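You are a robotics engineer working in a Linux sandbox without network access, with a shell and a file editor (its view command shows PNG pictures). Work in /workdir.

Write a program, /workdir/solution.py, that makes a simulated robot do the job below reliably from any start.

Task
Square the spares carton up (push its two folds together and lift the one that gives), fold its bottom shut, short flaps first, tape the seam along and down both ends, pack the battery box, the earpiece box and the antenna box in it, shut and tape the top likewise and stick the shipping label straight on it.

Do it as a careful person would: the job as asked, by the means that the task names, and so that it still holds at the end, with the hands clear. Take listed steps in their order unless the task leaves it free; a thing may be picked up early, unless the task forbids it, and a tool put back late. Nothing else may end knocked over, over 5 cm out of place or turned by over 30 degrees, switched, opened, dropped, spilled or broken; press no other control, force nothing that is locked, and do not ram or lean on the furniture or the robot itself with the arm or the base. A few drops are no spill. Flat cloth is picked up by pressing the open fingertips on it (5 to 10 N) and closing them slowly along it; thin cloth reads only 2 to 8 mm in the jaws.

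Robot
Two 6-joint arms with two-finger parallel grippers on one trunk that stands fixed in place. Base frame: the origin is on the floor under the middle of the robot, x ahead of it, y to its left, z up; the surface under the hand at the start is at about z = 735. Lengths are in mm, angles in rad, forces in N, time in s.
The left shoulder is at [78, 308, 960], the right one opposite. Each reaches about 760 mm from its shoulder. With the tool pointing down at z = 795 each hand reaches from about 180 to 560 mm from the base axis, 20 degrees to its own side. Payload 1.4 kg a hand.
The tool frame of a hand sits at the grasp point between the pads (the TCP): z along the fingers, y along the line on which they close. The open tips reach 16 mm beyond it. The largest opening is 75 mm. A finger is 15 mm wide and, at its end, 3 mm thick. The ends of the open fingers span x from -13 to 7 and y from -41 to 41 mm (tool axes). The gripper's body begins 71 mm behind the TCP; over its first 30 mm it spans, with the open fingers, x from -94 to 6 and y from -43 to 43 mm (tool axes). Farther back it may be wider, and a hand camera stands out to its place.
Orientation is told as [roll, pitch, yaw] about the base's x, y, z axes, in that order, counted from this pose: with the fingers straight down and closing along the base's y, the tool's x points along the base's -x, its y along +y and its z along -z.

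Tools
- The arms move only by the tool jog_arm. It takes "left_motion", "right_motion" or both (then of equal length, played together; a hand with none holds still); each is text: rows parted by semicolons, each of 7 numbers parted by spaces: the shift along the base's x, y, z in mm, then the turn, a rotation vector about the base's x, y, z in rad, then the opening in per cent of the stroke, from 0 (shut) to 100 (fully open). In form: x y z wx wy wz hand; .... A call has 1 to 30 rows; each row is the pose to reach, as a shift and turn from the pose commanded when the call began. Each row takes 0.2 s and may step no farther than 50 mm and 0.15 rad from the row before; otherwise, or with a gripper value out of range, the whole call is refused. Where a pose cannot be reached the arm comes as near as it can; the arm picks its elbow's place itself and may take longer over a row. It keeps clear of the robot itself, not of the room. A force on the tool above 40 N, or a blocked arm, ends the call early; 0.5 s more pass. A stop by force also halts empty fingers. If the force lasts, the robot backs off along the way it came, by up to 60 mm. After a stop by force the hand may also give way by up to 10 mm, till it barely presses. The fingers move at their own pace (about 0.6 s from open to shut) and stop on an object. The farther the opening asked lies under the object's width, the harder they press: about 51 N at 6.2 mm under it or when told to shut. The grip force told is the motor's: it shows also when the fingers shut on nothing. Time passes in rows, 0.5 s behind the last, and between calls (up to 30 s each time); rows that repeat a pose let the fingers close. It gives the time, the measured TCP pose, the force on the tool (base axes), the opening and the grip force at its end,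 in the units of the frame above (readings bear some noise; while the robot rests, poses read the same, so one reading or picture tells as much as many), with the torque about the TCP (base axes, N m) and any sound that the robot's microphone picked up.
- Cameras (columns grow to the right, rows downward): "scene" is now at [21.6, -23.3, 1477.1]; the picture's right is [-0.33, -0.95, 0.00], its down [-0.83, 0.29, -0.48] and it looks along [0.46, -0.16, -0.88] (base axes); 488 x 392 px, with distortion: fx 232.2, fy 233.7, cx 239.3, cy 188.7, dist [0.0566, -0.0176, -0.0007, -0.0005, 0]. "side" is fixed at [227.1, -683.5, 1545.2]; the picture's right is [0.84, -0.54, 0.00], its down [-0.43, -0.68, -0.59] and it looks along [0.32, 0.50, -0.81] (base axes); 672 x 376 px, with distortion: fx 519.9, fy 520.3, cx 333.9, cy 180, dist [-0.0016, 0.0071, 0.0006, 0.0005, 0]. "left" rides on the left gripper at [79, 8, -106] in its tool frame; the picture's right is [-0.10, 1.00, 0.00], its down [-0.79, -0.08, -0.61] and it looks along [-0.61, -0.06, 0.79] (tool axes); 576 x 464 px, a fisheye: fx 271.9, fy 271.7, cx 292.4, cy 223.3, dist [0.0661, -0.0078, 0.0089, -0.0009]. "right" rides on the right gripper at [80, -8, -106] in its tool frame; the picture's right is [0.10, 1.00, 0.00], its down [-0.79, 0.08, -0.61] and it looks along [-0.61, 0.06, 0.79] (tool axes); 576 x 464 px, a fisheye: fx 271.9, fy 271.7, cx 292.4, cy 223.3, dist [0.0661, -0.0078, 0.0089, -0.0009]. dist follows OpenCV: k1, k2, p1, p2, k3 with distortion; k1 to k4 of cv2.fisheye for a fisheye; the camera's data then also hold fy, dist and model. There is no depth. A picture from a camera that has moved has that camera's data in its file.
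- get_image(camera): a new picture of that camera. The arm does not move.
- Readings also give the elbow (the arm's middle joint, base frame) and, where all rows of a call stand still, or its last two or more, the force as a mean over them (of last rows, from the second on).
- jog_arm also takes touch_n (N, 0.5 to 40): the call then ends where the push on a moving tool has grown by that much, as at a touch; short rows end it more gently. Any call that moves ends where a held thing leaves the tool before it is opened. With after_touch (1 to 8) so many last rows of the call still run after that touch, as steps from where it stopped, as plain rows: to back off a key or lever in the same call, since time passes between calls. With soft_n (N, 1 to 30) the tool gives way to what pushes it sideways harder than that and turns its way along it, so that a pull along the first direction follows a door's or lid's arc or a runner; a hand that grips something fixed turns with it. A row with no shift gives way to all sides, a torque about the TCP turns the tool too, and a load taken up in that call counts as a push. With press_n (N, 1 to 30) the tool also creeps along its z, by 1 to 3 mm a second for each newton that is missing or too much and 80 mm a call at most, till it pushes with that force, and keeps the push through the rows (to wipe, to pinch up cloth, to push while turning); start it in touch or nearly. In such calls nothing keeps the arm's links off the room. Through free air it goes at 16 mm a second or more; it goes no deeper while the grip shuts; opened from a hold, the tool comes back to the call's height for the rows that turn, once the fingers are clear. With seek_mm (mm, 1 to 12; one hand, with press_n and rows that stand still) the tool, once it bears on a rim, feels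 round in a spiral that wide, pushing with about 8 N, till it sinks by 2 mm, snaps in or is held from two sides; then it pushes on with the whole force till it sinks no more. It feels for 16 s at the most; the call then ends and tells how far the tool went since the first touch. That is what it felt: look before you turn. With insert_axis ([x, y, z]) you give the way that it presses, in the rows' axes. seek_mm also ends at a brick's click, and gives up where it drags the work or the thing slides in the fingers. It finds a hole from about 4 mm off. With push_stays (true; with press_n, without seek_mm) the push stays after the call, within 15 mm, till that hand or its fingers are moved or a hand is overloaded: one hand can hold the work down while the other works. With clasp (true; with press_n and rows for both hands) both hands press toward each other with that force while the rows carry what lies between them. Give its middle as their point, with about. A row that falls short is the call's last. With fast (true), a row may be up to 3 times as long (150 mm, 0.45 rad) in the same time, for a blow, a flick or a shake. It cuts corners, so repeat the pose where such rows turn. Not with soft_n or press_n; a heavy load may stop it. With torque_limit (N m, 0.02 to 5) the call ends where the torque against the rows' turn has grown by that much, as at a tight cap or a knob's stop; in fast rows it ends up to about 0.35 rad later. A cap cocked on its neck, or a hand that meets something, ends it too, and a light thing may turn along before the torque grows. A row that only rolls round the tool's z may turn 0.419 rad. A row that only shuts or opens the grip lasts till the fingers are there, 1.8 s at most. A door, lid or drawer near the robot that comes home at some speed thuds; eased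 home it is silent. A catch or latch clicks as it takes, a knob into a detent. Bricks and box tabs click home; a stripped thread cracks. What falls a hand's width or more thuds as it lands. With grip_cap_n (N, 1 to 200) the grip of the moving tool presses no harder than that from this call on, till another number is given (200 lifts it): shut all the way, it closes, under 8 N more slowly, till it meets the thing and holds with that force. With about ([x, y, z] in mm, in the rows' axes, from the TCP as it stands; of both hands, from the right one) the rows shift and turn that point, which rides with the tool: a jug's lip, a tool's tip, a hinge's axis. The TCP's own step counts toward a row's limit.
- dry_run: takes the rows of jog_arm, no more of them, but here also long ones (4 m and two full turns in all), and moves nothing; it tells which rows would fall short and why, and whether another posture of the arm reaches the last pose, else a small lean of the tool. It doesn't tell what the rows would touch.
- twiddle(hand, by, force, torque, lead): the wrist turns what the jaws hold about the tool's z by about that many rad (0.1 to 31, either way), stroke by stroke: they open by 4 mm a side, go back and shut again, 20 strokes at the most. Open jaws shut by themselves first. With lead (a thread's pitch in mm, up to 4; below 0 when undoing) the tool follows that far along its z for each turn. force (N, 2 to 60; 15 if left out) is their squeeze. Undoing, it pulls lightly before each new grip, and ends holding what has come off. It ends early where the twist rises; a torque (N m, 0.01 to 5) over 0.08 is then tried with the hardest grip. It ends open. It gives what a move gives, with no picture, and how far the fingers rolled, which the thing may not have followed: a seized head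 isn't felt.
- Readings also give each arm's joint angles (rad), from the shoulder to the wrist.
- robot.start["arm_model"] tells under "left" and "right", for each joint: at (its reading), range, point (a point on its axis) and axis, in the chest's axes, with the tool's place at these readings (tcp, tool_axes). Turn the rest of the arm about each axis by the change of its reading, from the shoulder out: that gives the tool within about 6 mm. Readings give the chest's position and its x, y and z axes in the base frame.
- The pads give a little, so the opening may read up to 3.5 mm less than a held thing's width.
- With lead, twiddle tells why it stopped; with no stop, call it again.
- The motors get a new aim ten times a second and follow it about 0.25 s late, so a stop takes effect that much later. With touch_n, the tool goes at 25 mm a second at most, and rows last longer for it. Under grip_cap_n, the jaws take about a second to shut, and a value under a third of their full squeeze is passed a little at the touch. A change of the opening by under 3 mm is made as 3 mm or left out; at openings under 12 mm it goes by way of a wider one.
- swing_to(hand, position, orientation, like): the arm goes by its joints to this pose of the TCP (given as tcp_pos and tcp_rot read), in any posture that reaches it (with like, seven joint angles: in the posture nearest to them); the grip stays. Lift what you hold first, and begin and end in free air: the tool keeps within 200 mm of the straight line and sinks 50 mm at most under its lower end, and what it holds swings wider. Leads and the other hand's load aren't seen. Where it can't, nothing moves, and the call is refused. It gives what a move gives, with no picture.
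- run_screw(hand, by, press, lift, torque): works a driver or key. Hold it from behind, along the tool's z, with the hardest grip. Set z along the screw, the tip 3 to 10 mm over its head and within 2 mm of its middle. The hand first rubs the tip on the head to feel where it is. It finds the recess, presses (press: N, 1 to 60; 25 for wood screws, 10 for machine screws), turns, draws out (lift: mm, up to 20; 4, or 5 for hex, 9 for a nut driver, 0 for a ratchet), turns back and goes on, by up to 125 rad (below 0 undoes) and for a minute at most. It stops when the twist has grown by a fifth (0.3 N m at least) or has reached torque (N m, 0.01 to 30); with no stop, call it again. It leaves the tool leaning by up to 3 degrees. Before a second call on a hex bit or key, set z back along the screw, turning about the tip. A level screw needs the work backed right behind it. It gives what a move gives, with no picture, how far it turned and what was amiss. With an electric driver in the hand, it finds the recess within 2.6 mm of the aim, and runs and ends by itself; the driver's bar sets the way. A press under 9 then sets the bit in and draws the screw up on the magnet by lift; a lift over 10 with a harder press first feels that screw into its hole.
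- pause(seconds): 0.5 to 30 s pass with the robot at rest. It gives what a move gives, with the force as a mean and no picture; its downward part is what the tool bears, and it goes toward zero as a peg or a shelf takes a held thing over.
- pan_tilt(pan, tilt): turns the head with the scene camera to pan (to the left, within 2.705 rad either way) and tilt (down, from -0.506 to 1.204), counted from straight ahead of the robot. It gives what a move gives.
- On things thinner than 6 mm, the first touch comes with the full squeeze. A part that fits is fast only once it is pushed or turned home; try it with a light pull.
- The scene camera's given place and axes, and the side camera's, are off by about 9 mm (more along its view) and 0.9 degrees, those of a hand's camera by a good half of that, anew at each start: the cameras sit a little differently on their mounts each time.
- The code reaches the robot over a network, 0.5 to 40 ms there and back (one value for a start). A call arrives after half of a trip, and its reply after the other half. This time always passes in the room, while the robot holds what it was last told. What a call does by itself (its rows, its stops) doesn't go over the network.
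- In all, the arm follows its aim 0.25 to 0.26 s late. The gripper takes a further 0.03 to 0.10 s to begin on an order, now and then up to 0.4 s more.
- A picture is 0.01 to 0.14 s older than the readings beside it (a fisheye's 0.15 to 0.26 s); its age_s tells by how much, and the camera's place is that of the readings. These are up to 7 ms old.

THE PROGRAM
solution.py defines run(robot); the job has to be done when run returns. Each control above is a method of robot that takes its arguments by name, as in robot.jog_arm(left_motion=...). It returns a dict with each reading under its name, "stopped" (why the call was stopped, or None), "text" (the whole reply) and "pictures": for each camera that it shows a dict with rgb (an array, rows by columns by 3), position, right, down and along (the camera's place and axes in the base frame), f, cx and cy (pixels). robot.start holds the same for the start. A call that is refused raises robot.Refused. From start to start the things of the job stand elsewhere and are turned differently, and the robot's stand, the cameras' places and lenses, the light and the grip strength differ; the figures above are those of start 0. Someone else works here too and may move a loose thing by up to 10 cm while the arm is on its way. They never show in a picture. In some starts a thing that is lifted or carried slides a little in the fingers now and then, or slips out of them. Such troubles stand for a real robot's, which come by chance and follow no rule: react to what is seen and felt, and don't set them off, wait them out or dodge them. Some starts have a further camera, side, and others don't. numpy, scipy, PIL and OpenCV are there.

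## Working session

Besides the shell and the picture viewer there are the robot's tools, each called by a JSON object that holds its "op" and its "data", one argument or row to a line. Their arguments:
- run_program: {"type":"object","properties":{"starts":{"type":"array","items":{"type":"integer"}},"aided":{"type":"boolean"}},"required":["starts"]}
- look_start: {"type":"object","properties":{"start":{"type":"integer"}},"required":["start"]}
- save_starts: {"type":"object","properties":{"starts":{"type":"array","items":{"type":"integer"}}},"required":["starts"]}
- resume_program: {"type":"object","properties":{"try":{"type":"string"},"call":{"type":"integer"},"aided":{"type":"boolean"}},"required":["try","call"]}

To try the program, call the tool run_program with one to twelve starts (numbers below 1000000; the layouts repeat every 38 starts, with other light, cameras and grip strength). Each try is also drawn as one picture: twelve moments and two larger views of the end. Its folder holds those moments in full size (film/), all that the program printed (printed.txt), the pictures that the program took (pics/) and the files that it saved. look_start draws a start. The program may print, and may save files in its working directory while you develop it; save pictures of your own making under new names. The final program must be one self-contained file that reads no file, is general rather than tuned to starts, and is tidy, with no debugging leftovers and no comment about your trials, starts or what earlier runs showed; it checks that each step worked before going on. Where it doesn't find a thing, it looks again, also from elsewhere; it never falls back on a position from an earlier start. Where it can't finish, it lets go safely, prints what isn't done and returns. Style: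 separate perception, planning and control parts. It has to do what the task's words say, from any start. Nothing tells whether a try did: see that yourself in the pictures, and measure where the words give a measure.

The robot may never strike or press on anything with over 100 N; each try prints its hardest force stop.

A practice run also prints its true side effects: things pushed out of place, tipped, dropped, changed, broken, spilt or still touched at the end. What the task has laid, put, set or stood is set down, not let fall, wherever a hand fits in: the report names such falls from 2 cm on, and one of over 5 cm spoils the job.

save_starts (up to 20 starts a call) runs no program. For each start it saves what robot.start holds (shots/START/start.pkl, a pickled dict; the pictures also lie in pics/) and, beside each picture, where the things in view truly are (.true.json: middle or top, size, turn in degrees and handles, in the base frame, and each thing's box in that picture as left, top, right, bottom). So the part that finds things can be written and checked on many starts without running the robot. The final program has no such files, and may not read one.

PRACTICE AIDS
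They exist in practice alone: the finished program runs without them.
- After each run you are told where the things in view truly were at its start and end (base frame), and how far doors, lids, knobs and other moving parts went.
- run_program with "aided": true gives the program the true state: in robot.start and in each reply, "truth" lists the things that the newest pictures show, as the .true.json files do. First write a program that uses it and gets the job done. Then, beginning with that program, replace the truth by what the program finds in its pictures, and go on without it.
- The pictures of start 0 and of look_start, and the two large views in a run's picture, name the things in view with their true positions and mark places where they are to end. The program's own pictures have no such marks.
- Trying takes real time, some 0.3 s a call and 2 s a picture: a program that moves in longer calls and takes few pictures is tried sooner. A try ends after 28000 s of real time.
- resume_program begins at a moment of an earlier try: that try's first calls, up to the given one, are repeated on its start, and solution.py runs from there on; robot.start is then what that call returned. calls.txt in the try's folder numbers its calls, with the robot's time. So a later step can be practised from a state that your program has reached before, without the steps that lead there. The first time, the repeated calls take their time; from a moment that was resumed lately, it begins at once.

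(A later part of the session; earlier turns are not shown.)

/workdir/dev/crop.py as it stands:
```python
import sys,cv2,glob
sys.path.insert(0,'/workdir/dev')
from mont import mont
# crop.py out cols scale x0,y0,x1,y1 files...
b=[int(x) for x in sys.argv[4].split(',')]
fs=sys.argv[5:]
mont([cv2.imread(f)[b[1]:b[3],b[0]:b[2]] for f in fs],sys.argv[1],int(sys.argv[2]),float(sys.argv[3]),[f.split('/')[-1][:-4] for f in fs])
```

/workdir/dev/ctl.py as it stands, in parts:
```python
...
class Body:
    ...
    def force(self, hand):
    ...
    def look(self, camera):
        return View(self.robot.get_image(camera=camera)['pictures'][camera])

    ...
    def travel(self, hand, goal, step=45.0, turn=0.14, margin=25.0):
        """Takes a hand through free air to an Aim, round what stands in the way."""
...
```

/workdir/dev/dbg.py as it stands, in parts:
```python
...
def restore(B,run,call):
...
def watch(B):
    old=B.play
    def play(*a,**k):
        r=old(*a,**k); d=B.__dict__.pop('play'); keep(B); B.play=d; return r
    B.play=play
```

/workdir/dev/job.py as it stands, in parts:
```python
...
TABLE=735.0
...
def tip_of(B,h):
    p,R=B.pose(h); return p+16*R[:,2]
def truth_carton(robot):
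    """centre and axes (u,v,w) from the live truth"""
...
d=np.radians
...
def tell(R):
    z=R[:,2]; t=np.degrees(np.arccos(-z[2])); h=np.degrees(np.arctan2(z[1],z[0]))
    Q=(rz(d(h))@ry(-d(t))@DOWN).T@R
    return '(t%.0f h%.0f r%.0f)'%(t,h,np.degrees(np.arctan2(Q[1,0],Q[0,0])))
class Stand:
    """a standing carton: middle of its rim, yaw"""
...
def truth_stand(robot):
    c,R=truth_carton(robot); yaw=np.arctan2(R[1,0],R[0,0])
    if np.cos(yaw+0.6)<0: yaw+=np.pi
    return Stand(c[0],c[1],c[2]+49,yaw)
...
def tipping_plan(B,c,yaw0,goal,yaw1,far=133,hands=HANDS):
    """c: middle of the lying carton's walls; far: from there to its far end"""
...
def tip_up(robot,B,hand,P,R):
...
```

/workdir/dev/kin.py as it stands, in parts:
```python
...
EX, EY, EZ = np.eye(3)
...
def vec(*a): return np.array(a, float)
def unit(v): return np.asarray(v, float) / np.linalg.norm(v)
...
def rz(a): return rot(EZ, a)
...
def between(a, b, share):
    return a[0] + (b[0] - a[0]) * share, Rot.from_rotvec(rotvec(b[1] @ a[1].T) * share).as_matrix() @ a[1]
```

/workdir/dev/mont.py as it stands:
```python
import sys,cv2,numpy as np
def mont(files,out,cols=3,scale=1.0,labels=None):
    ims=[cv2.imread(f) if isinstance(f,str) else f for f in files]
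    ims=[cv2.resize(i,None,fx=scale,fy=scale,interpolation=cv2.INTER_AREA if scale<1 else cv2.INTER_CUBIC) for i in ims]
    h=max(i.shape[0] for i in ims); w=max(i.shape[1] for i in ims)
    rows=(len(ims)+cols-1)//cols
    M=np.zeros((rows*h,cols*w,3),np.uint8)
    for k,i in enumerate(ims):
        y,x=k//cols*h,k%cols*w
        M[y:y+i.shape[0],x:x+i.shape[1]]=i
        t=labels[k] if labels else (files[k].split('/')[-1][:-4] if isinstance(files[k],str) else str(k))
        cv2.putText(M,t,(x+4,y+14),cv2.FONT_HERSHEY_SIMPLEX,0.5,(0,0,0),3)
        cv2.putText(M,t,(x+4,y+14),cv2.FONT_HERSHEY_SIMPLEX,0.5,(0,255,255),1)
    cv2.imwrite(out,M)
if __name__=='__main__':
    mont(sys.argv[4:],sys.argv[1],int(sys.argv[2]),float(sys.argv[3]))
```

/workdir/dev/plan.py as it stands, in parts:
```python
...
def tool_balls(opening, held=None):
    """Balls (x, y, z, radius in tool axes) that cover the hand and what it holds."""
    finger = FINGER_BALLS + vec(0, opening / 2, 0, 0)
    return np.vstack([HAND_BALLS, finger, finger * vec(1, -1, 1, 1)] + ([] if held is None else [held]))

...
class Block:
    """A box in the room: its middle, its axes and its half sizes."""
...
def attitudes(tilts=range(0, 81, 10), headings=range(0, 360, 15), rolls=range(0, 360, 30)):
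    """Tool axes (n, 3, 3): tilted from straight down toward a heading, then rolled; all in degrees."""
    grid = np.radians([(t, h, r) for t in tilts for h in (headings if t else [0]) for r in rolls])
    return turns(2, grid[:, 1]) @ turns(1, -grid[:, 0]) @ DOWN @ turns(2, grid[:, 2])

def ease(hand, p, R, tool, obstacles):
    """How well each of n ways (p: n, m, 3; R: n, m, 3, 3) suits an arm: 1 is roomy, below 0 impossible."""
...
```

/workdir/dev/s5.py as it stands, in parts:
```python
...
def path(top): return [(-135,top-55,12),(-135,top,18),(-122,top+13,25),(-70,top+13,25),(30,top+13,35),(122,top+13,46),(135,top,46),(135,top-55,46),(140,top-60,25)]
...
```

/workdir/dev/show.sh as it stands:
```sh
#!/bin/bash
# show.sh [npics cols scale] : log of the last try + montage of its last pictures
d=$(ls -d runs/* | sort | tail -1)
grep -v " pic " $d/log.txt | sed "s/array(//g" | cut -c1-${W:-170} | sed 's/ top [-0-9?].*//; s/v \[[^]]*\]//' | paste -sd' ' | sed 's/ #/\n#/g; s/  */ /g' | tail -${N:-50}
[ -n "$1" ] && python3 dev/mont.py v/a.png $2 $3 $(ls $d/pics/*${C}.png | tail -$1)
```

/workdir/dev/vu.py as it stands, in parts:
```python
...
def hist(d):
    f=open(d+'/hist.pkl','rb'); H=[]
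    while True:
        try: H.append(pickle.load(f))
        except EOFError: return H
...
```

{"op": "resume_program", "data": {
  "try": "052_start14",
  "call": 273,
  "aided": true
}}

```text
start 14: the program ran to its end; ended at 410 s after 28 calls; force stops 0; side effects: ship carton is still touched; picture: runs/053_start14/film.png
truly, at the start (base frame, mm): spares carton middle [450.0, -95.0, 737.0], turned -90.0 degrees; battery box middle [361.0, 78.0, 749.0], turned -26.0 degrees; spares carton inside top [405.0, -95.0, 823.0], turned -90.0 degrees; earpiece box middle [301.0, 179.0, 751.0], turned 46.0 degrees; antenna box middle [401.0, 253.0, 748.0], turned -83.0 degrees; shipping label middle [600.0, 150.0, 810.0], turned -90.0 degrees; spares carton front bottom flap middle [356.0, -95.0, 737.0], turned to 0.0 degrees (shut 90.0, open 0.0); spares carton left bottom flap middle [360.0, -60.0, 744.0], turned to 0.0 degrees (shut 90.0, open 0.0); spares carton back bottom flap middle [356.0, -265.0, 747.0], turned to 0.0 degrees (shut 90.0, open 0.0); spares carton left wall middle [450.0, -60.0, 744.0], turned to 2.0 degrees (shut 90.0, open 0.0); spares carton right bottom flap middle [360.0, -300.0, 740.0], turned to -0.0 degrees (shut 90.0, open 0.0); spares carton back wall middle [450.0, -265.0, 747.0], turned to 178.0 degrees (shut 90.0, open 0.0); spares carton right wall middle [450.0, -300.0, 740.0], turned to 2.0 degrees (shut 90.0, open 0.0); label feeder middle [626.0, 150.0, 772.0], turned -90.0 degrees; spares carton left top flap middle [540.0, -60.0, 744.0], turned to 0.0 degrees (shut 90.0, open 0.0); spares carton front top flap middle [544.0, -95.0, 737.0], turned to 0.0 degrees (shut 90.0, open 0.0)
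truly, at the end (base frame, mm): spares carton middle [486.0, -56.0, 910.0], turned -52.0 degrees; battery box middle [359.0, 92.0, 749.0], turned -17.0 degrees; spares carton inside top [521.0, -28.0, 824.0], turned -52.0 degrees; earpiece box middle [301.0, 179.0, 751.0], turned 46.0 degrees; antenna box middle [401.0, 253.0, 748.0], turned -83.0 degrees; shipping label middle [600.0, 150.0, 810.0], turned -90.0 degrees; spares carton right top flap middle [491.0, -207.0, 824.0], turned to 0.0 degrees (shut 90.0, open 0.0); spares carton left wall middle [410.0, 40.0, 823.0], turned to 90.2 degrees (shut 90.0, open 0.0); spares carton right wall middle [561.0, -151.0, 823.0], turned to 90.2 degrees (shut 90.0, open 0.0); spares carton front top flap middle [412.0, -114.0, 910.0], turned to 0.2 degrees (shut 90.0, open 0.0); spares carton left top flap middle [340.0, -16.0, 823.0], turned to 1.1 degrees (shut 90.0, open 0.0); spares carton back bottom flap middle [525.0, -24.0, 780.0], turned to 90.2 degrees (shut 90.0, open 0.0); spares carton right bottom flap middle [571.0, -88.0, 824.0], turned to 90.0 degrees (shut 90.0, open 0.0); spares carton back wall middle [485.0, -55.0, 737.0], turned to 89.8 degrees (shut 90.0, open 0.0); spares carton back top flap middle [412.0, -113.0, 738.0], turned to 1.1 degrees (shut 90.0, open 0.0); red tape gun middle [444.0, -484.0, 764.0], turned 43.0 degrees
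truly, parts that move: spares carton front bottom flap turns from 90 (shut) to 0 (open) degrees: 0 at the start, 0 to 90.2 on the way, 90.2 at the end; spares carton left bottom flap turns from 90 (shut) to 0 (open) degrees: 0 at the start, 0 to 90 on the way, 90 at the end; spares carton back bottom flap turns from 90 (shut) to 0 (open) degrees: 0 at the start, 0 to 90.3 on the way, 90.2 at the end; spares carton left wall turns from 90 (shut) to 0 (open) degrees: 2 at the start, 2 to 90.4 on the way, 90.2 at the end; spares carton right bottom flap turns from 90 (shut) to 0 (open) degrees: -0 at the start, -0 to 90 on the way, 90 at the end; spares carton back wall turns from 90 (shut) to 0 (open) degrees: 178 at the start, 89.6 to 178 on the way, 89.8 at the end; spares carton right wall turns from 90 (shut) to 0 (open) degrees: 2 at the start, 2 to 90.4 on the way, 90.2 at the end; spares carton left top flap turns from 90 (shut) to 0 (open) degrees: 0 at the start, 0 to 1.2 on the way, 1.1 at the end
```

```bash
cd /workdir; W=140 C=side dev/show.sh 4 2 1.1 | grep -v "^clasp\|^restore"
```

```text
#274 t388 L [325 -36 861] F[0 4 1] w0.0 
#275 t392 R [ 558 -257 863] F[-2 1 2] w0.0 
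#276 t393 L [344 -52 863] F[-1 1 1] w0.0 R [ 540 -240 860] F[ 5 -4 -2] w0.0 
#277 t395 L [344 -52 862] F[-5 4 0] w0.0 R [ 538 -238 860] F[ 4 -4 -1] w0.0 clasped o [484 -98 872] yaw -40 tip 90 roll 0 w 90.4 bot 90.0 90.0 90.2 90.3
#280 t396 L [362 -34 892] F[-4 1 -3] w0.0 R [ 556 -218 883] F[-1 -2 -1] w0.0 12 o [502 -77 885] yaw -39 tip 99 roll -1 w 90.4 bot 90.0 90.0 90.2 90.3 [502.9 -82. 845. ] [ 2.5 -2.1 0.6] [-5.5 2.6 0.6]
#282 t398 L [386 -4 916] F[-2 2 1] w0.0 R [ 581 -188 916] F[ 1 -2 -1] w0.0 25 o [529 -45 896] yaw -40 tip 118 roll 0 w 90.4 bot 90.0 90.0 90.2 90.3 [520.1 -62.2 858.4] [ 4.6 -3.7 -1. ] [-4.9 2.3 0. ]
#284 t399 L [404 26 933] F[-1 2 -1] w0.0 R [ 589 -169 929] F[11 -5 0] w0.0 40 o [540 -26 895] yaw -43 tip 129 roll -0 w 90.4 bot 90.0 90.0 90.2 90.3 [524.6 -49.4 867.1] [ 2.9 -2.6 0.2] [-5.2 2.1 0.5]
#287 t401 L [405 23 964] F[ 2 0 -2] w0.0 R [ 518 -180 949] F[ 6 -2 0] w0.0 55 o [486 -55 823] yaw -52 tip -180 roll -0 w 90.2 bot 90.0 90.0 90.2 90.3 [485. -79.3 876. ] [-0.4 0.3 0.3] [-0.7 -1.4 0.5]
#289 t404 L [389 -16 955] F[-1 1 -3] w0.0 R [ 437 -251 946] F[ 4 -2 -2] w0.0 65 o [486 -55 823] yaw -52 tip -180 roll -0 w 90.2 bot 90.0 90.0 90.2 90.3 [ 425.3 -142. 869.8] [ 0.4 -1.5 -0.9] [-0.7 -1.1 0.6]
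#292 t405 L [397 -16 937] F[-2 1 1] w0.0 R [ 443 -248 931] F[-3 1 0] w0.0 68 o [486 -56 824] yaw -52 tip -180 roll -0 w 90.2 bot 90.0 90.0 90.2 90.3 [ 431.3 -140.4 852.2] [-0.3 0.4 0.3] [ 0.2 0.4 -0.4]
#294 t406 L [430 -8 923] F[-3 0 0] w0.0 R [ 476 -239 919] F[-4 1 1] w0.0 79 o [486 -56 824] yaw -52 tip -180 roll -0 w 90.2 bot 90.0 90.0 90.2 90.2 [ 452. -134.8 840. ] [-0.1 0.1 -0.1] [ 0.4 0.9 -1.1]
#296 t408 L [464 -4 918] F[-1 1 3] w0.0 R [ 507 -226 899] F[-4 0 0] w0.0 90 o [486 -56 824] yaw -52 tip -180 roll -0 w 90.2 bot 90.0 90.0 90.2 90.2 [ 470. -130. 824.] [ 0.4 -0.9 -2.5] [-0.5 -0.3 0. ]
#298 t409 L [471 5 918] F[ 5 -2 3] w0.0 R [ 519 -249 895] F[0 0 0] w0.0 
#299 t410 L [466 28 917] F[ 2 -1 3] w0.0 R [ 528 -275 896] F[-1 1 0] w0.0 end o [486 -56 823] yaw -52 tip -180 roll -0 w 90.2 bot 90.0 90.0 90.2 90.2
```

View /workdir/v/a.png

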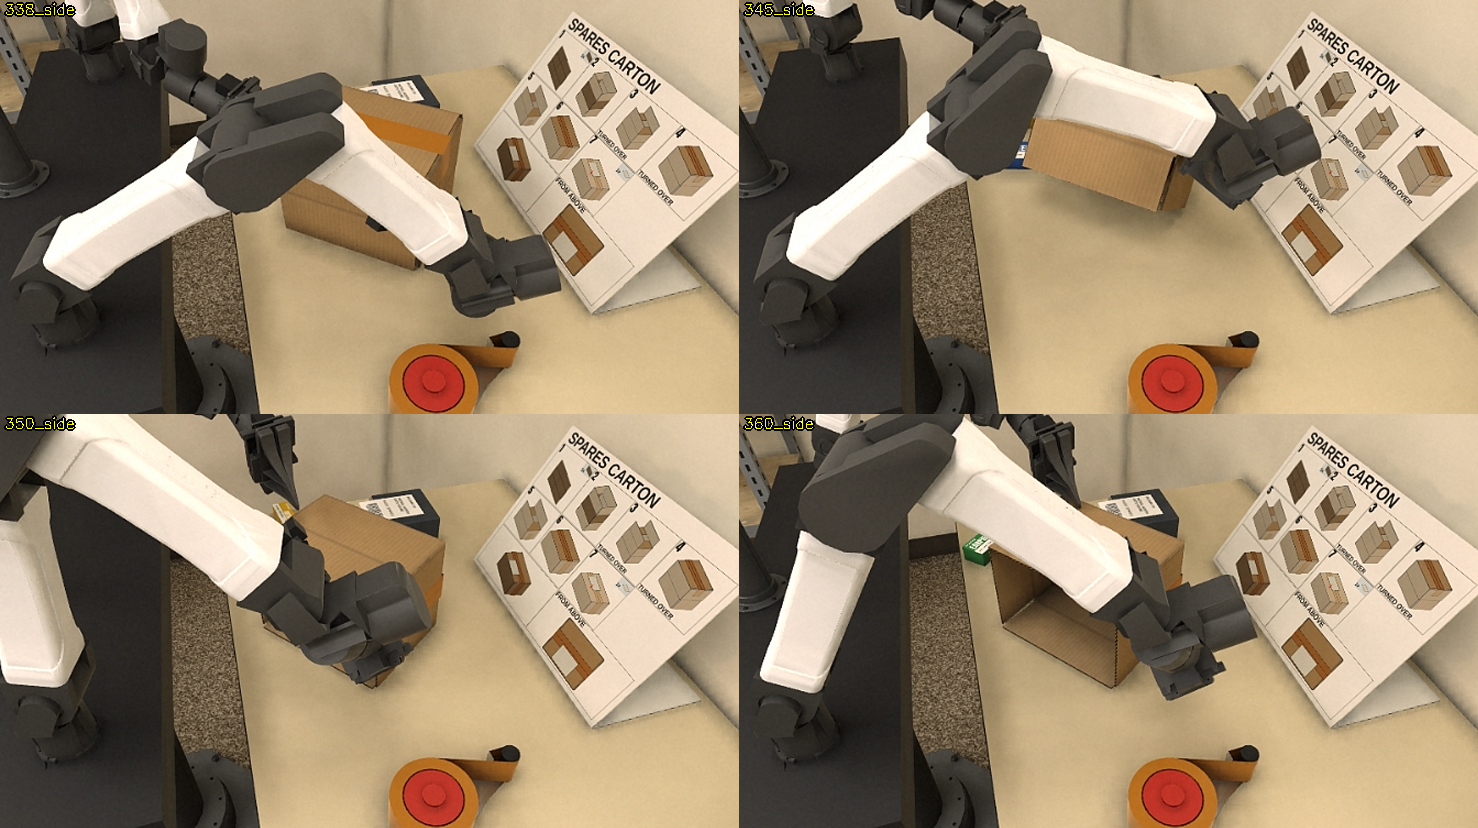

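```bash
cd /workdir; cat > dev/roll.py <<'E'
from tape import *
def roll_frames(S,goal,yaw1):
    """poses (middle, axes, roll, turn) of the standing carton as it is slid and then rolled away from the robot on to its side"""
    H=185.; out=[]
    yaw0=np.arctan2(S.a[1],S.a[0]); m0=vec(*S.o[:2],TABLE); m1=vec(*goal,TABLE)-rz(yaw1)@vec(0,H/2+89,0)
    for a,k in((0,0),(0,.25),(0,.5),(0,.75),(0,1),(12,1),(25,1),(38,1),(51,1),(64,1),(77,1),(90,1)):
        Y=rz(yaw0+(yaw1-yaw0)*k); C=Y@rx(-d(a)); out.append((m0+(m1-m0)*k+Y@vec(0,89,0)+C@vec(0,-89,H/2),C,a,(yaw1-yaw0)*k))
    return out
def clasp_plan(S,frames,hand,obstacles,at=(-52,28)):
    sign=1 if hand=='right' else -1
    R0=attitudes(range(10,91,10),range(0,360,10),range(0,360,30)); R0=R0[(R0[:,:,2]@S.a)*sign<-0.15]
    best=(-9,)
    tool=tool_balls(0); body=np.delete(tool,[6,10],0)
    for rho,kap in((0,1),(.33,1),(.66,1),(0,.5),(.33,.5),(.66,.5),(0,0),(.33,0)):
        R=np.stack([rot(C[:,0],-rho*d(a))@rz(kap*y)@R0 for _,C,a,y in frames],1)
        T=np.array([o+C@vec(sign*125,*at) for o,C,_,_ in frames]); P=T-16*R[...,2]
        sc=ease(hand,P,R,tool,obstacles)
        for i,(o,C,a,_) in enumerate(frames):
            g=(Block(o,C,(123.5,89,92.5)).gap(P[:,i,None]+body[:,:3]@np.swapaxes(R[:,i],-1,-2))-body[:,3])
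            sc=np.minimum(sc,((g+5)/np.linalg.norm(body[:,:3]-vec(0,0,16),axis=1)).min(-1)/0.25)
            sc=np.minimum(sc,-sign*(R[:,i,:,2]@C[:,0])/(0.7 if a else 0.35))
        i=sc.argmax()
        if sc[i]>best[0]: best=sc[i],P[i],R[i]; txt='%s %s %.2f %s %s'%(rho,kap,sc[i],tell(R[i,0]),tell(R[i,-1]))
    log('clasp',hand,txt)
    return best
E
cat > dev/t1.py <<'E'
import sys; sys.path.insert(0,'/workdir/dev')
import roll
from roll import *
roll.log=print
tab=[Block((700,0,700),np.eye(3),(500,1200,35))]
for (x,y,yaw),goal,y1 in(((489,-98,-41),(550,-130),-85),((490,-140,-38),(550,-130),-85),((490,-140,-38),(550,-170),-90),((490,-170,-38),(570,-170),-90),((490,-140,-38),(560,-130),-70)):
    S=Stand(x,y,920,d(yaw)); F=roll_frames(S,goal,d(y1)); print(x,y,yaw,goal,y1,F[4][0].round())
    for h in HANDS: clasp_plan(S,F,h,tab)
E
time python3 dev/t1.py
```

```text
489 -98 -41 (550, -130) -85 [ 369. -146.  828.]
clasp left 0 0.5 1.27 (t70 h-60 r0) (t70 h-82 r-0)
clasp right 0 0.5 0.98 (t60 h80 r150) (t60 h58 r150)
490 -140 -38 (550, -130) -85 [ 369. -146.  828.]
clasp left 0 0.5 1.34 (t70 h-60 r0) (t70 h-84 r0)
clasp right 0 0.5 0.83 (t70 h70 r120) (t70 h46 r120)
490 -140 -38 (550, -170) -90 [ 368. -170.  828.]
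clasp left 0 0.5 1.34 (t70 h-60 r30) (t70 h-86 r30)
clasp right 0 0.5 0.83 (t70 h70 r120) (t70 h44 r120)
490 -170 -38 (570, -170) -90 [ 388. -170.  828.]
clasp left 0 0.5 1.30 (t70 h-50 r0) (t70 h-76 r0)
clasp right 0 0.5 0.83 (t70 h70 r120) (t70 h44 r120)
490 -140 -38 (560, -130) -70 [ 389. -192.  828.]
clasp left 0 1 1.34 (t70 h-40 r-0) (t70 h-72 r-0)
clasp right 0 0.5 0.74 (t70 h70 r120) (t70 h54 r120)
real	0m3.926s
user	0m3.581s
sys	0m0.168s
```

```bash
cd /workdir; cat > solution.py <<'E'
import sys,os
sys.path.insert(0,'/workdir/dev')
from roll import *
def run(robot):
    robot=Spy(robot); B=Body(robot); restore(B,'052',273); watch(B)
    S=Stand(489,-98,920,d(-41)); B.room['carton']=[Block(S.o-92*EZ,S.R,(124,89,95))]
    B.room['red tape gun']=[Block((444,-484,764),rz(d(43)),(154,63,30))]
    F=roll_frames(S,(550,-160),d(-88)); things=[b for k,v in B.room.items() if k!='carton' for b in v]
    W={h:clasp_plan(S,F,h,things)[1:] for h in HANDS}; sg={'left':1,'right':-1}
    for h in HANDS:
        P,R=W[h]; B.point[h]=16*EZ; B.travel(h,Aim(P[0]-sg[h]*25*S.a,R[0],0))
    step=lambda i,f=8:{h:Aim(W[h][0][i],W[h][1][i],0,sg[h]*f*F[i][1][:,0]) for h in HANDS}
    B.go(**step(0,0),step=8); B.go(**step(0),ramp=1.5); B.look('scene'); say(robot,'clasped')
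    for i in range(1,len(F)):
        B.go(**step(i),step=10,turn=0.04); B.look('scene'); say(robot,F[i][2]); log(F[i][0],B.force('left'),B.force('right'))
        if i in(4,8): B.look('side')
    B.go(**step(i,0),ramp=2); B.go(**{h:Aim(W[h][0][i]-sg[h]*25*F[i][1][:,0]) for h in HANDS},step=10); B.look('scene'); say(robot,'end'); B.look('side')
    for h in HANDS: B.point[h]=NONE
    c,R=truth_carton(robot); yaw=np.arctan2(R[1,0],R[0,0]); yaw+=np.pi*(np.sin(yaw)>0)
    if os.environ.get('FAKE'): c,yaw=F[-1][0]+vec(42,0,0),d(-88)
    B.room['carton']=[Block(c-42*rz(yaw)@EY,rz(yaw),(124,93,89))]
    B.travel('right',Aim(vec(350,-480,950),att(20,0,0)))
    hand,P,R=tipping_plan(B,c,yaw,(470,-130),d(-57),far=51,hands=('left',))
    tip_up(robot,B,hand,P,R); B.look('side')
E
python3 dev/fake.py 052 273 | tail -3; grep "clasp \|tipping" /tmp/fk/log.txt
```

```text
fake ok
clasp left 0 0.5 1.27 (t70 h-50 r-30) (t70 h-74 r-30)
clasp right 0 0.5 0.89 (t50 h80 r150) (t50 h56 r150)
tipping left (-40, -50, 1) 1.07
```

{"op": "resume_program", "data": {
  "try": "052_start14",
  "call": 273,
  "aided": true
}}

```text
start 14: the program crashed; ended at 421 s after 34 calls; force stops 0; side effects: ship carton back bottom is still touched; picture: runs/054_start14/film.png
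truly, at the start (base frame, mm): spares carton middle [450.0, -95.0, 737.0], turned -90.0 degrees; battery box middle [361.0, 78.0, 749.0], turned -26.0 degrees; spares carton inside top [405.0, -95.0, 823.0], turned -90.0 degrees; earpiece box middle [301.0, 179.0, 751.0], turned 46.0 degrees; antenna box middle [401.0, 253.0, 748.0], turned -83.0 degrees; shipping label middle [600.0, 150.0, 810.0], turned -90.0 degrees; spares carton front bottom flap middle [356.0, -95.0, 737.0], turned to 0.0 degrees (shut 90.0, open 0.0); spares carton left bottom flap middle [360.0, -60.0, 744.0], turned to 0.0 degrees (shut 90.0, open 0.0); spares carton back bottom flap middle [356.0, -265.0, 747.0], turned to 0.0 degrees (shut 90.0, open 0.0); spares carton left wall middle [450.0, -60.0, 744.0], turned to 2.0 degrees (shut 90.0, open 0.0); spares carton right bottom flap middle [360.0, -300.0, 740.0], turned to -0.0 degrees (shut 90.0, open 0.0); spares carton back wall middle [450.0, -265.0, 747.0], turned to 178.0 degrees (shut 90.0, open 0.0); spares carton right wall middle [450.0, -300.0, 740.0], turned to 2.0 degrees (shut 90.0, open 0.0); label feeder middle [626.0, 150.0, 772.0], turned -90.0 degrees; spares carton left top flap middle [540.0, -60.0, 744.0], turned to 0.0 degrees (shut 90.0, open 0.0); spares carton front top flap middle [544.0, -95.0, 737.0], turned to 0.0 degrees (shut 90.0, open 0.0)
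truly, at the end (base frame, mm): spares carton middle [551.0, -205.0, 887.0], turned -35.0 degrees; battery box middle [359.0, 92.0, 749.0], turned -17.0 degrees; spares carton inside top [603.0, -131.0, 923.0], turned -35.0 degrees; earpiece box middle [301.0, 179.0, 751.0], turned 46.0 degrees; antenna box middle [401.0, 253.0, 748.0], turned -83.0 degrees; shipping label middle [600.0, 150.0, 810.0], turned -90.0 degrees; spares carton left bottom flap middle [539.0, -85.0, 925.0], turned to 89.9 degrees (shut 90.0, open 0.0); spares carton back bottom flap middle [627.0, -94.0, 925.0], turned to 90.2 degrees (shut 90.0, open 0.0); spares carton back wall middle [649.0, -63.0, 870.0], turned to 89.6 degrees (shut 90.0, open 0.0); spares carton left wall middle [500.0, -64.0, 879.0], turned to 90.4 degrees (shut 90.0, open 0.0); spares carton front bottom flap middle [579.0, -166.0, 933.0], turned to 90.2 degrees (shut 90.0, open 0.0); spares carton left top flap middle [496.0, -72.0, 789.0], turned to 1.2 degrees (shut 90.0, open 0.0); spares carton back top flap middle [642.0, -74.0, 777.0], turned to 4.8 degrees (shut 90.0, open 0.0); spares carton right bottom flap middle [667.0, -176.0, 925.0], turned to 89.9 degrees (shut 90.0, open 0.0); red tape gun middle [444.0, -484.0, 764.0], turned 43.0 degrees; label feeder middle [626.0, 150.0, 772.0], turned -90.0 degrees
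truly, parts that move: spares carton front bottom flap turns from 90 (shut) to 0 (open) degrees: 0 at the start, 0 to 90.2 on the way, 90.2 at the end; spares carton left bottom flap turns from 90 (shut) to 0 (open) degrees: 0 at the start, 0 to 90 on the way, 89.9 at the end; spares carton back bottom flap turns from 90 (shut) to 0 (open) degrees: 0 at the start, 0 to 90.3 on the way, 90.2 at the end; spares carton left wall turns from 90 (shut) to 0 (open) degrees: 2 at the start, 2 to 90.4 on the way, 90.4 at the end; spares carton right bottom flap turns from 90 (shut) to 0 (open) degrees: -0 at the start, -0 to 90 on the way, 89.9 at the end; spares carton back wall turns from 90 (shut) to 0 (open) degrees: 178 at the start, 89.6 to 178 on the way, 89.6 at the end; spares carton right wall turns from 90 (shut) to 0 (open) degrees: 2 at the start, 2 to 90.4 on the way, 90.4 at the end; spares carton left top flap turns from 90 (shut) to 0 (open) degrees: 0 at the start, 0 to 1.2 on the way, 1.2 at the end
Traceback (most recent call last):
  File "solution.py", line 24, in run
    tip_up(robot,B,hand,P,R); B.look('side')
    ~~~~~~^^^^^^^^^^^^^^^^^^
  File "/workdir/dev/job.py", line 111, in tip_up
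    B.travel(hand,Aim(P[0],R[0],70)); go(Aim(P[1]),step=15)
    ~~~~~~~~^^^^^^^^^^^^^^^^^^^^^^^^
  File "/workdir/dev/ctl.py", line 122, in travel
    self.command(hand, goal)
    ~~~~~~~~~~~~^^^^^^^^^^^^
  File "/workdir/dev/ctl.py", line 55, in command
    raise RuntimeError('%s out of reach %s %s %.2f' % (hand, aim.p, np.degrees(a), margin))
RuntimeError: left out of reach [ 456.8 -233.9  919. ] [-67.4  82.3 -66.3   3.7 -59.4  55.4] -0.06
```

```bash
cd /workdir; W=140 C=side dev/show.sh 4 2 1.1 | grep -v "^clasp\|^restore" | sed 's/w 90.. bot [0-9. ]*//; s/ w0.0//g'
```

```text
#274 t389 L [331 -27 861] F[0 2 2] 
#275 t392 R [ 566 -248 866] F[-10 4 1] 
#276 t394 L [350 -44 862] F[-2 1 1] R [ 548 -233 864] F[ 1 -1 -1] 
#277 t396 L [352 -44 863] F[-8 5 -1] R [ 546 -231 864] F[ 9 -6 -2] clasped o [486 -96 872] yaw -41 tip 90 roll 0 
#279 t398 L [332 -37 861] F[-4 4 2] R [ 492 -258 863] F[ 7 -6 -1] 0 o [ 454 -112 871] yaw -51 tip 90 roll 0 [ 458.9 -115.1 827.5] [ 4.3 -4.9 0.8] [-6. 5.3 0.8]
#281 t400 L [318 -30 859] F[-4 6 -2] R [ 433 -280 863] F[ 6 -8 -2] 0 o [ 425 -128 872] yaw -63 tip 90 roll 0 [ 428.8 -132.2 827.5] [ 3. -5.6 1. ] [-4. 6.8 0.8]
#283 t402 L [310 -25 858] F[-4 9 1] R [ 374 -297 863] F[ 4 -9 -1] 0 o [ 400 -142 871] yaw -74 tip 90 roll -0 [ 398.7 -149.3 827.5] [ 2.3 -8.2 -0.1] [-2.2 8.3 0.6]
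#285 t403 L [306 -45 880] F[2 1 2] R [ 300 -283 869] F[ 1 -1 -1] 0 o [ 416 -158 871] yaw -74 tip 90 roll -0 [ 368.6 -166.3 827.5] [-0.4 0.2 0.8] [-0.4 -0.9 1.6]
#288 t405 L [330 -44 905] F[-1 -1 -3] R [ 329 -282 897] F[-1 0 -3] 12 o [ 424 -163 871] yaw -75 tip 90 roll 0 [ 389.8 -165.6 844. ] [ 0.2 -0. 0.3] [-0.2 -0.3 0.6]
#290 t406 L [365 -45 929] F[-2 1 0] R [ 366 -280 921] F[-1 0 2] 25 o [ 440 -166 871] yaw -74 tip 90 roll -0 [ 416. -164.7 856.4] [-0.4 0.8 0. ] [0.2 0.4 0. ]
#292 t408 L [402 -45 940] F[-2 0 0] R [ 406 -277 936] F[-2 2 0] 38 o [ 469 -163 871] yaw -65 tip 90 roll 0 [ 444.4 -163.7 862.7] [-0.2 0.1 -0.3] [ 1.3 1.2 -0.7]
#294 t410 L [441 -45 942] F[-3 2 0] R [ 447 -272 939] F[-2 0 0] 51 o [ 500 -166 871] yaw -53 tip 90 roll 0 [ 473.4 -162.7 862.4] [ 0.1 -0.5 -0.1] [-0.1 0.1 -0.2]
#297 t411 L [480 -46 936] F[-3 1 1] R [ 490 -268 937] F[-5 2 0] 64 o [ 528 -155 871] yaw -44 tip 90 roll -0 [ 501.7 -161.7 855.5] [-0.3 0.1 -0.3] [ 0.6 0.8 -1. ]
#299 t413 L [518 -53 932] F[-2 1 2] R [ 530 -264 918] F[ 5 -3 -1] 77 o [ 560 -149 871] yaw -37 tip 90 roll 0 [ 527.6 -160.8 842.5] [-0.1 0.5 -1.5] [ 0.2 0.4 -0.1]
#301 t415 L [553 -58 930] F[-5 3 4] R [ 563 -262 893] F[-3 -2 3] 90 o [ 592 -149 871] yaw -33 tip 90 roll 0 [ 550. -160. 824.] [ 1.3 -0.7 -4.4] [ 1.2 1.3 -0.5]
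#303 t416 L [570 -37 932] F[-1 0 6] R [ 574 -291 884] F[-7 3 0] 
#304 t418 L [583 -4 928] F[ 3 -2 4] R [ 576 -317 887] F[-2 2 0] end o [ 600 -134 879] yaw -35 tip 96 roll -0 
#307 t421 R [ 351 -480 950] F[ 6 -4 2] tipping left (-60, -60, 1) -0.15
```

View /workdir/v/a.png

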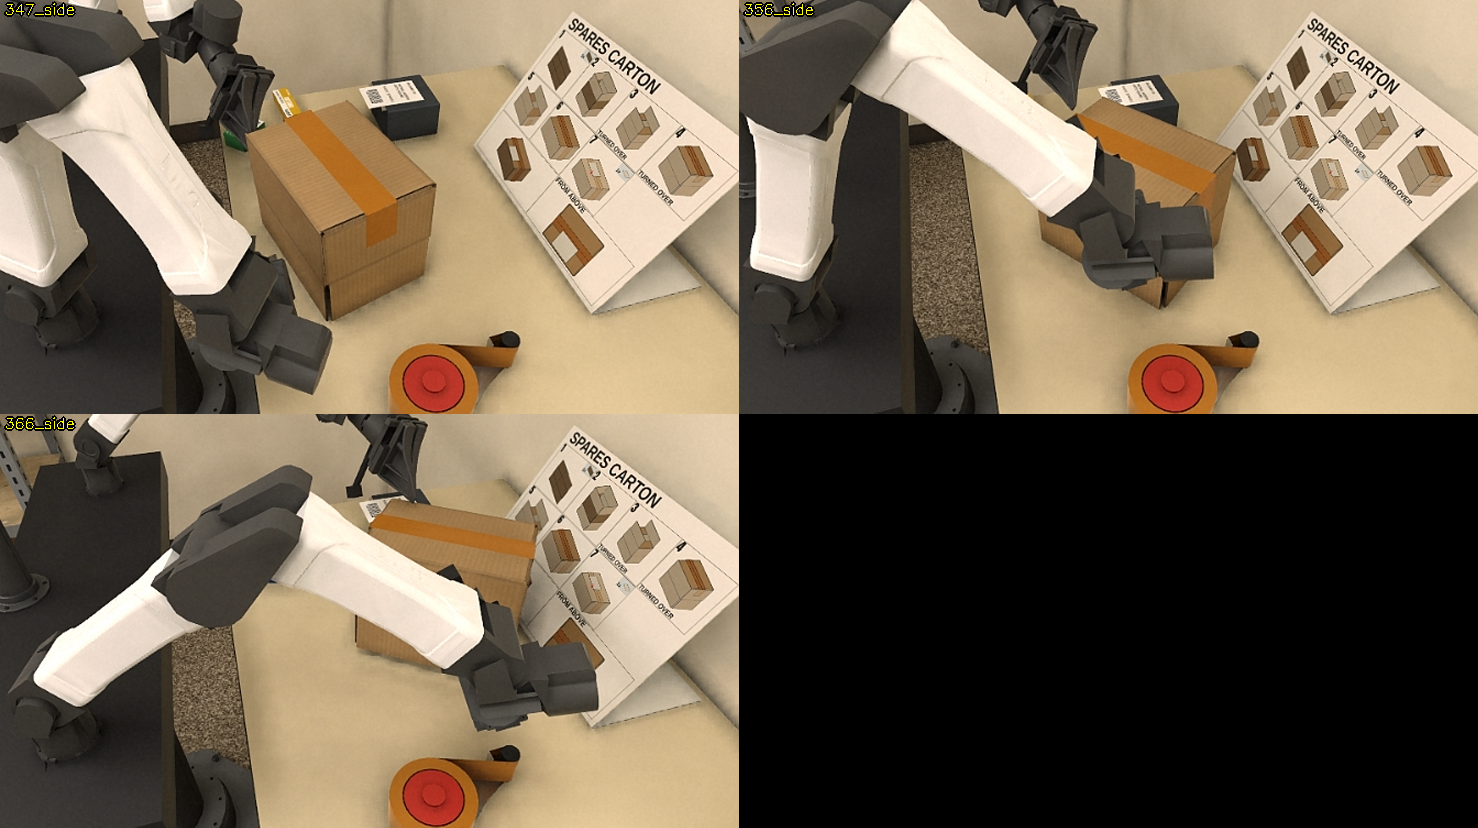

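```bash
cd /workdir; D=runs/054_start14; python3 dev/crop.py v/a.png 3 3 150,130,340,300 $(ls $D/pics/*scene.png | head -6); python3 - <<'E'
import sys; sys.path.insert(0,'dev')
from vu import *
for n,name,kw,r in hist('runs/054_start14'):
    if name=='jog_arm' and n in(10,12): print(n,kw['right_motion'][:200],r['text'][:1200])
E
```

```text
(no output)
```

View /workdir/v/a.png

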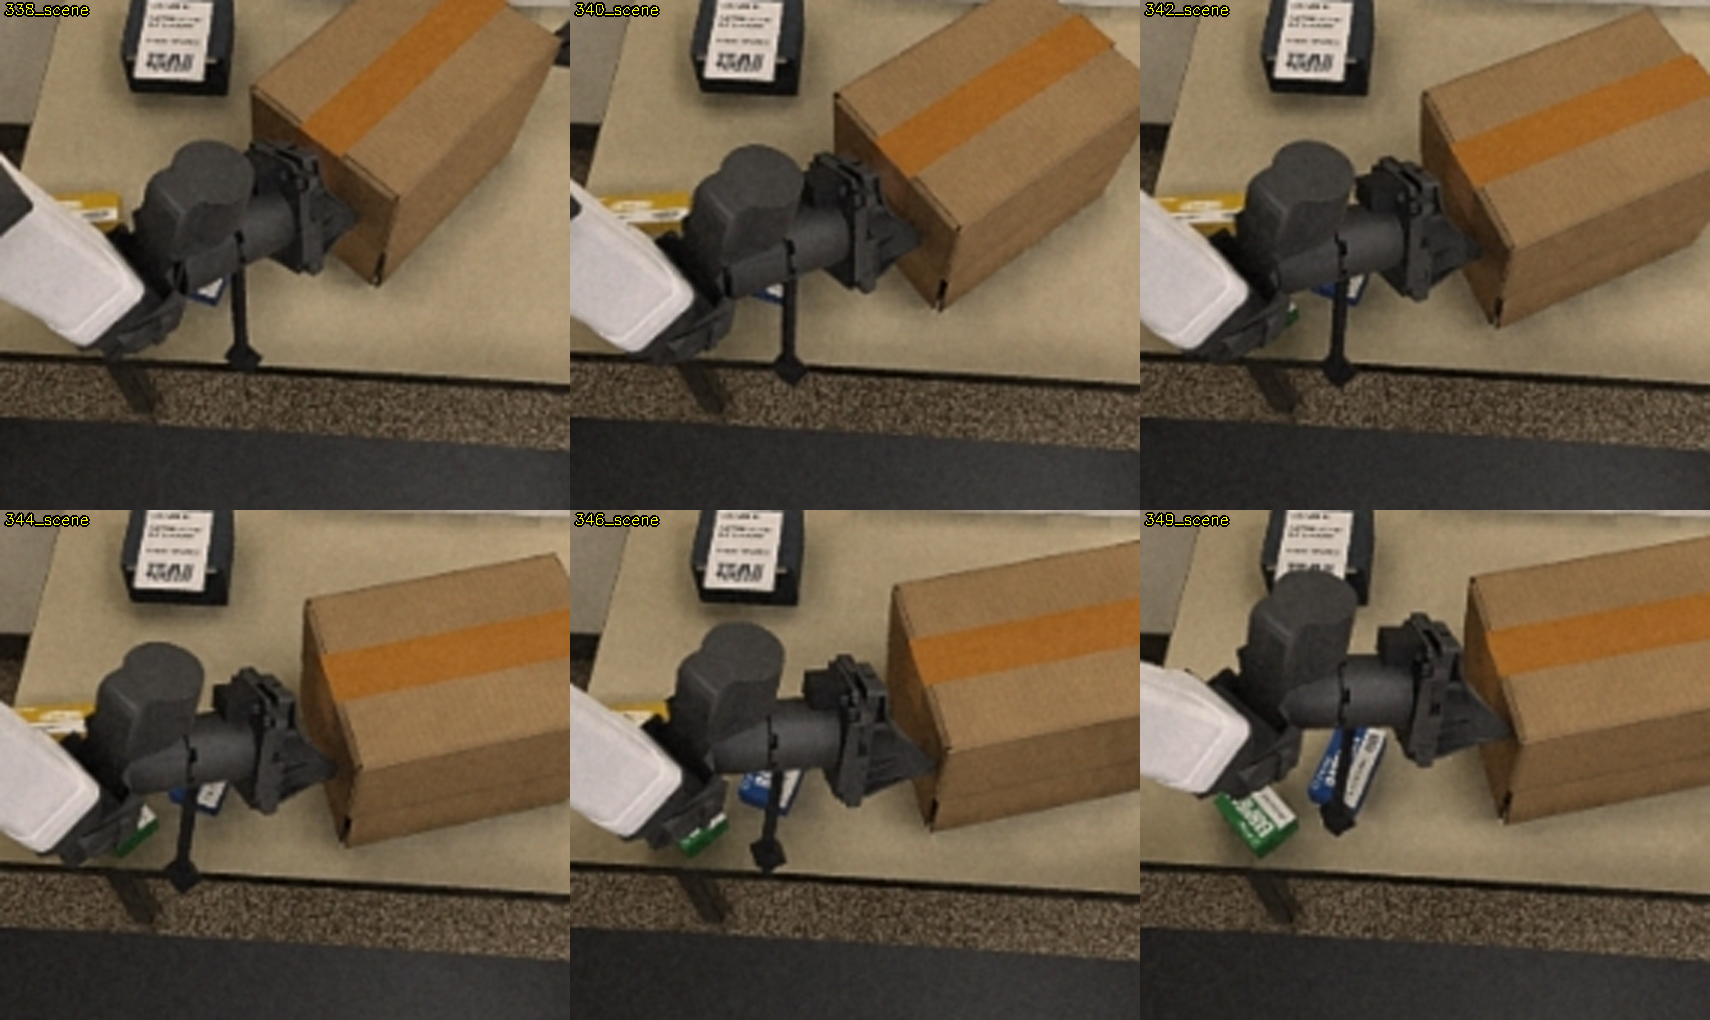

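```bash
cd /workdir; D=runs/054_start14; python3 dev/crop.py v/a.png 3 3 290,110,480,290 $(ls $D/pics/*scene.png | head -5)
```

```text
(no output)
```

View /workdir/v/a.png

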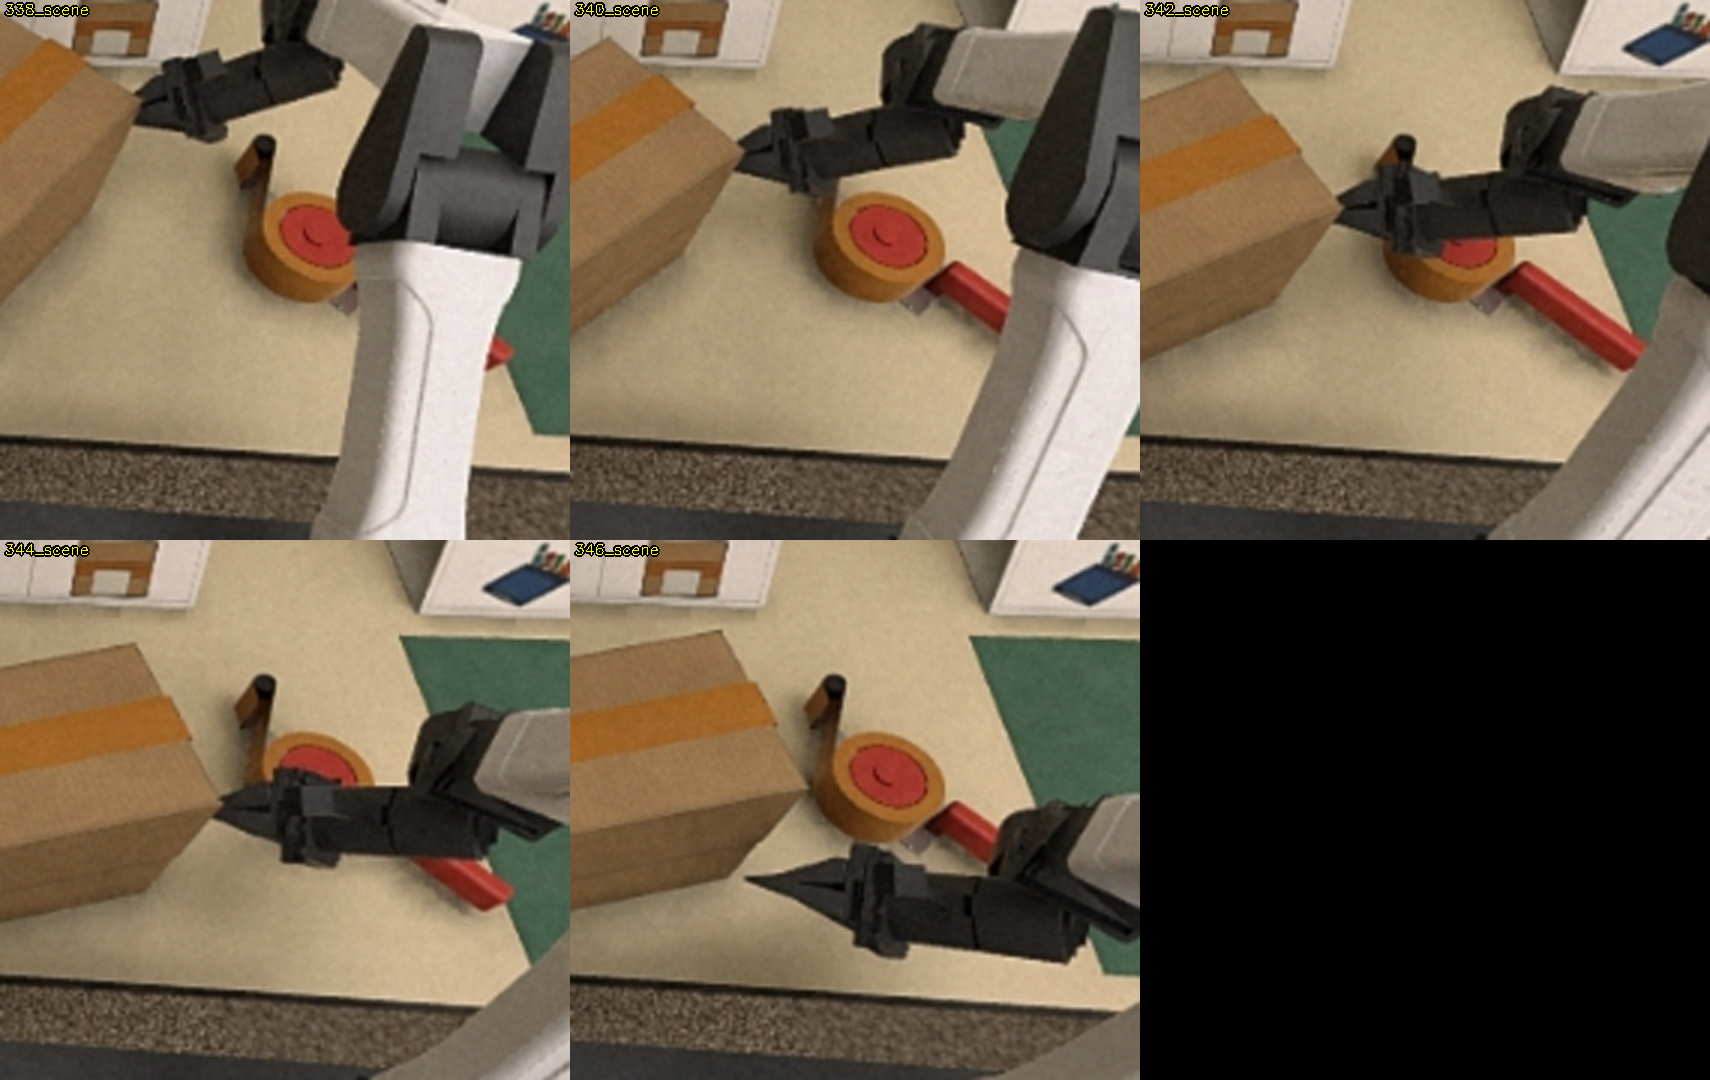

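```bash
cd /workdir; cat > solution.py <<'E'
import sys,os
sys.path.insert(0,'/workdir/dev')
from roll import *
def run(robot):
    robot=Spy(robot); B=Body(robot); restore(B,'054',281); watch(B)
    S=Stand(489,-98,920,d(-41))
    F=roll_frames(S,(550,-160),d(-88)); things=[b for k,v in B.room.items() if k!='carton' for b in v]
    W={h:clasp_plan(S,F,h,things)[1:] for h in HANDS}; sg={'left':1,'right':-1}
    def tips(tag):
        B.look('scene'); T=truth_stand(robot)
        log(tag,T.o[:2],'%.1f'%np.degrees(np.arctan2(T.a[1],T.a[0])),*[x for h in HANDS for x in(T.R.T@(tip_of(B,h)-T.o),T.R.T@B.force(h))])
    tips('start')
    for i in(2,3):
        for k in(.2,.4,.6,.8,1):
            a=unit(F[i][1][:,0]*(1-k)+F[i+1][1][:,0]*k)
            B.go(**{h:Aim(*between((W[h][0][i],W[h][1][i]),(W[h][0][i+1],W[h][1][i+1]),k),0,sg[h]*8*a) for h in HANDS},step=10,turn=0.04); tips(i+k)
E
python3 dev/fake.py 054 10 | tail -3
```

```text
Traceback (most recent call last):
  File "/workdir/dev/fake.py", line 44, in <module>
    runpy.run_path('/workdir/solution.py')['run'](Fake(st)); print('fake ok')
    ~~~~~~~~~~~~~~~~~~~~~~~~~~~~~~~~~~~~~~~~~~~~~^^^^^^^^^^
  File "/workdir/solution.py", line 12, in run
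    tips('start')
    ~~~~^^^^^^^^^
  File "/workdir/solution.py", line 10, in tips
    B.look('scene'); T=truth_stand(robot)
                       ~~~~~~~~~~~^^^^^^^
  File "/workdir/dev/job.py", line 53, in truth_stand
    c,R=truth_carton(robot); yaw=np.arctan2(R[1,0],R[0,0])
    ^^^
TypeError: cannot unpack non-iterable NoneType object
```

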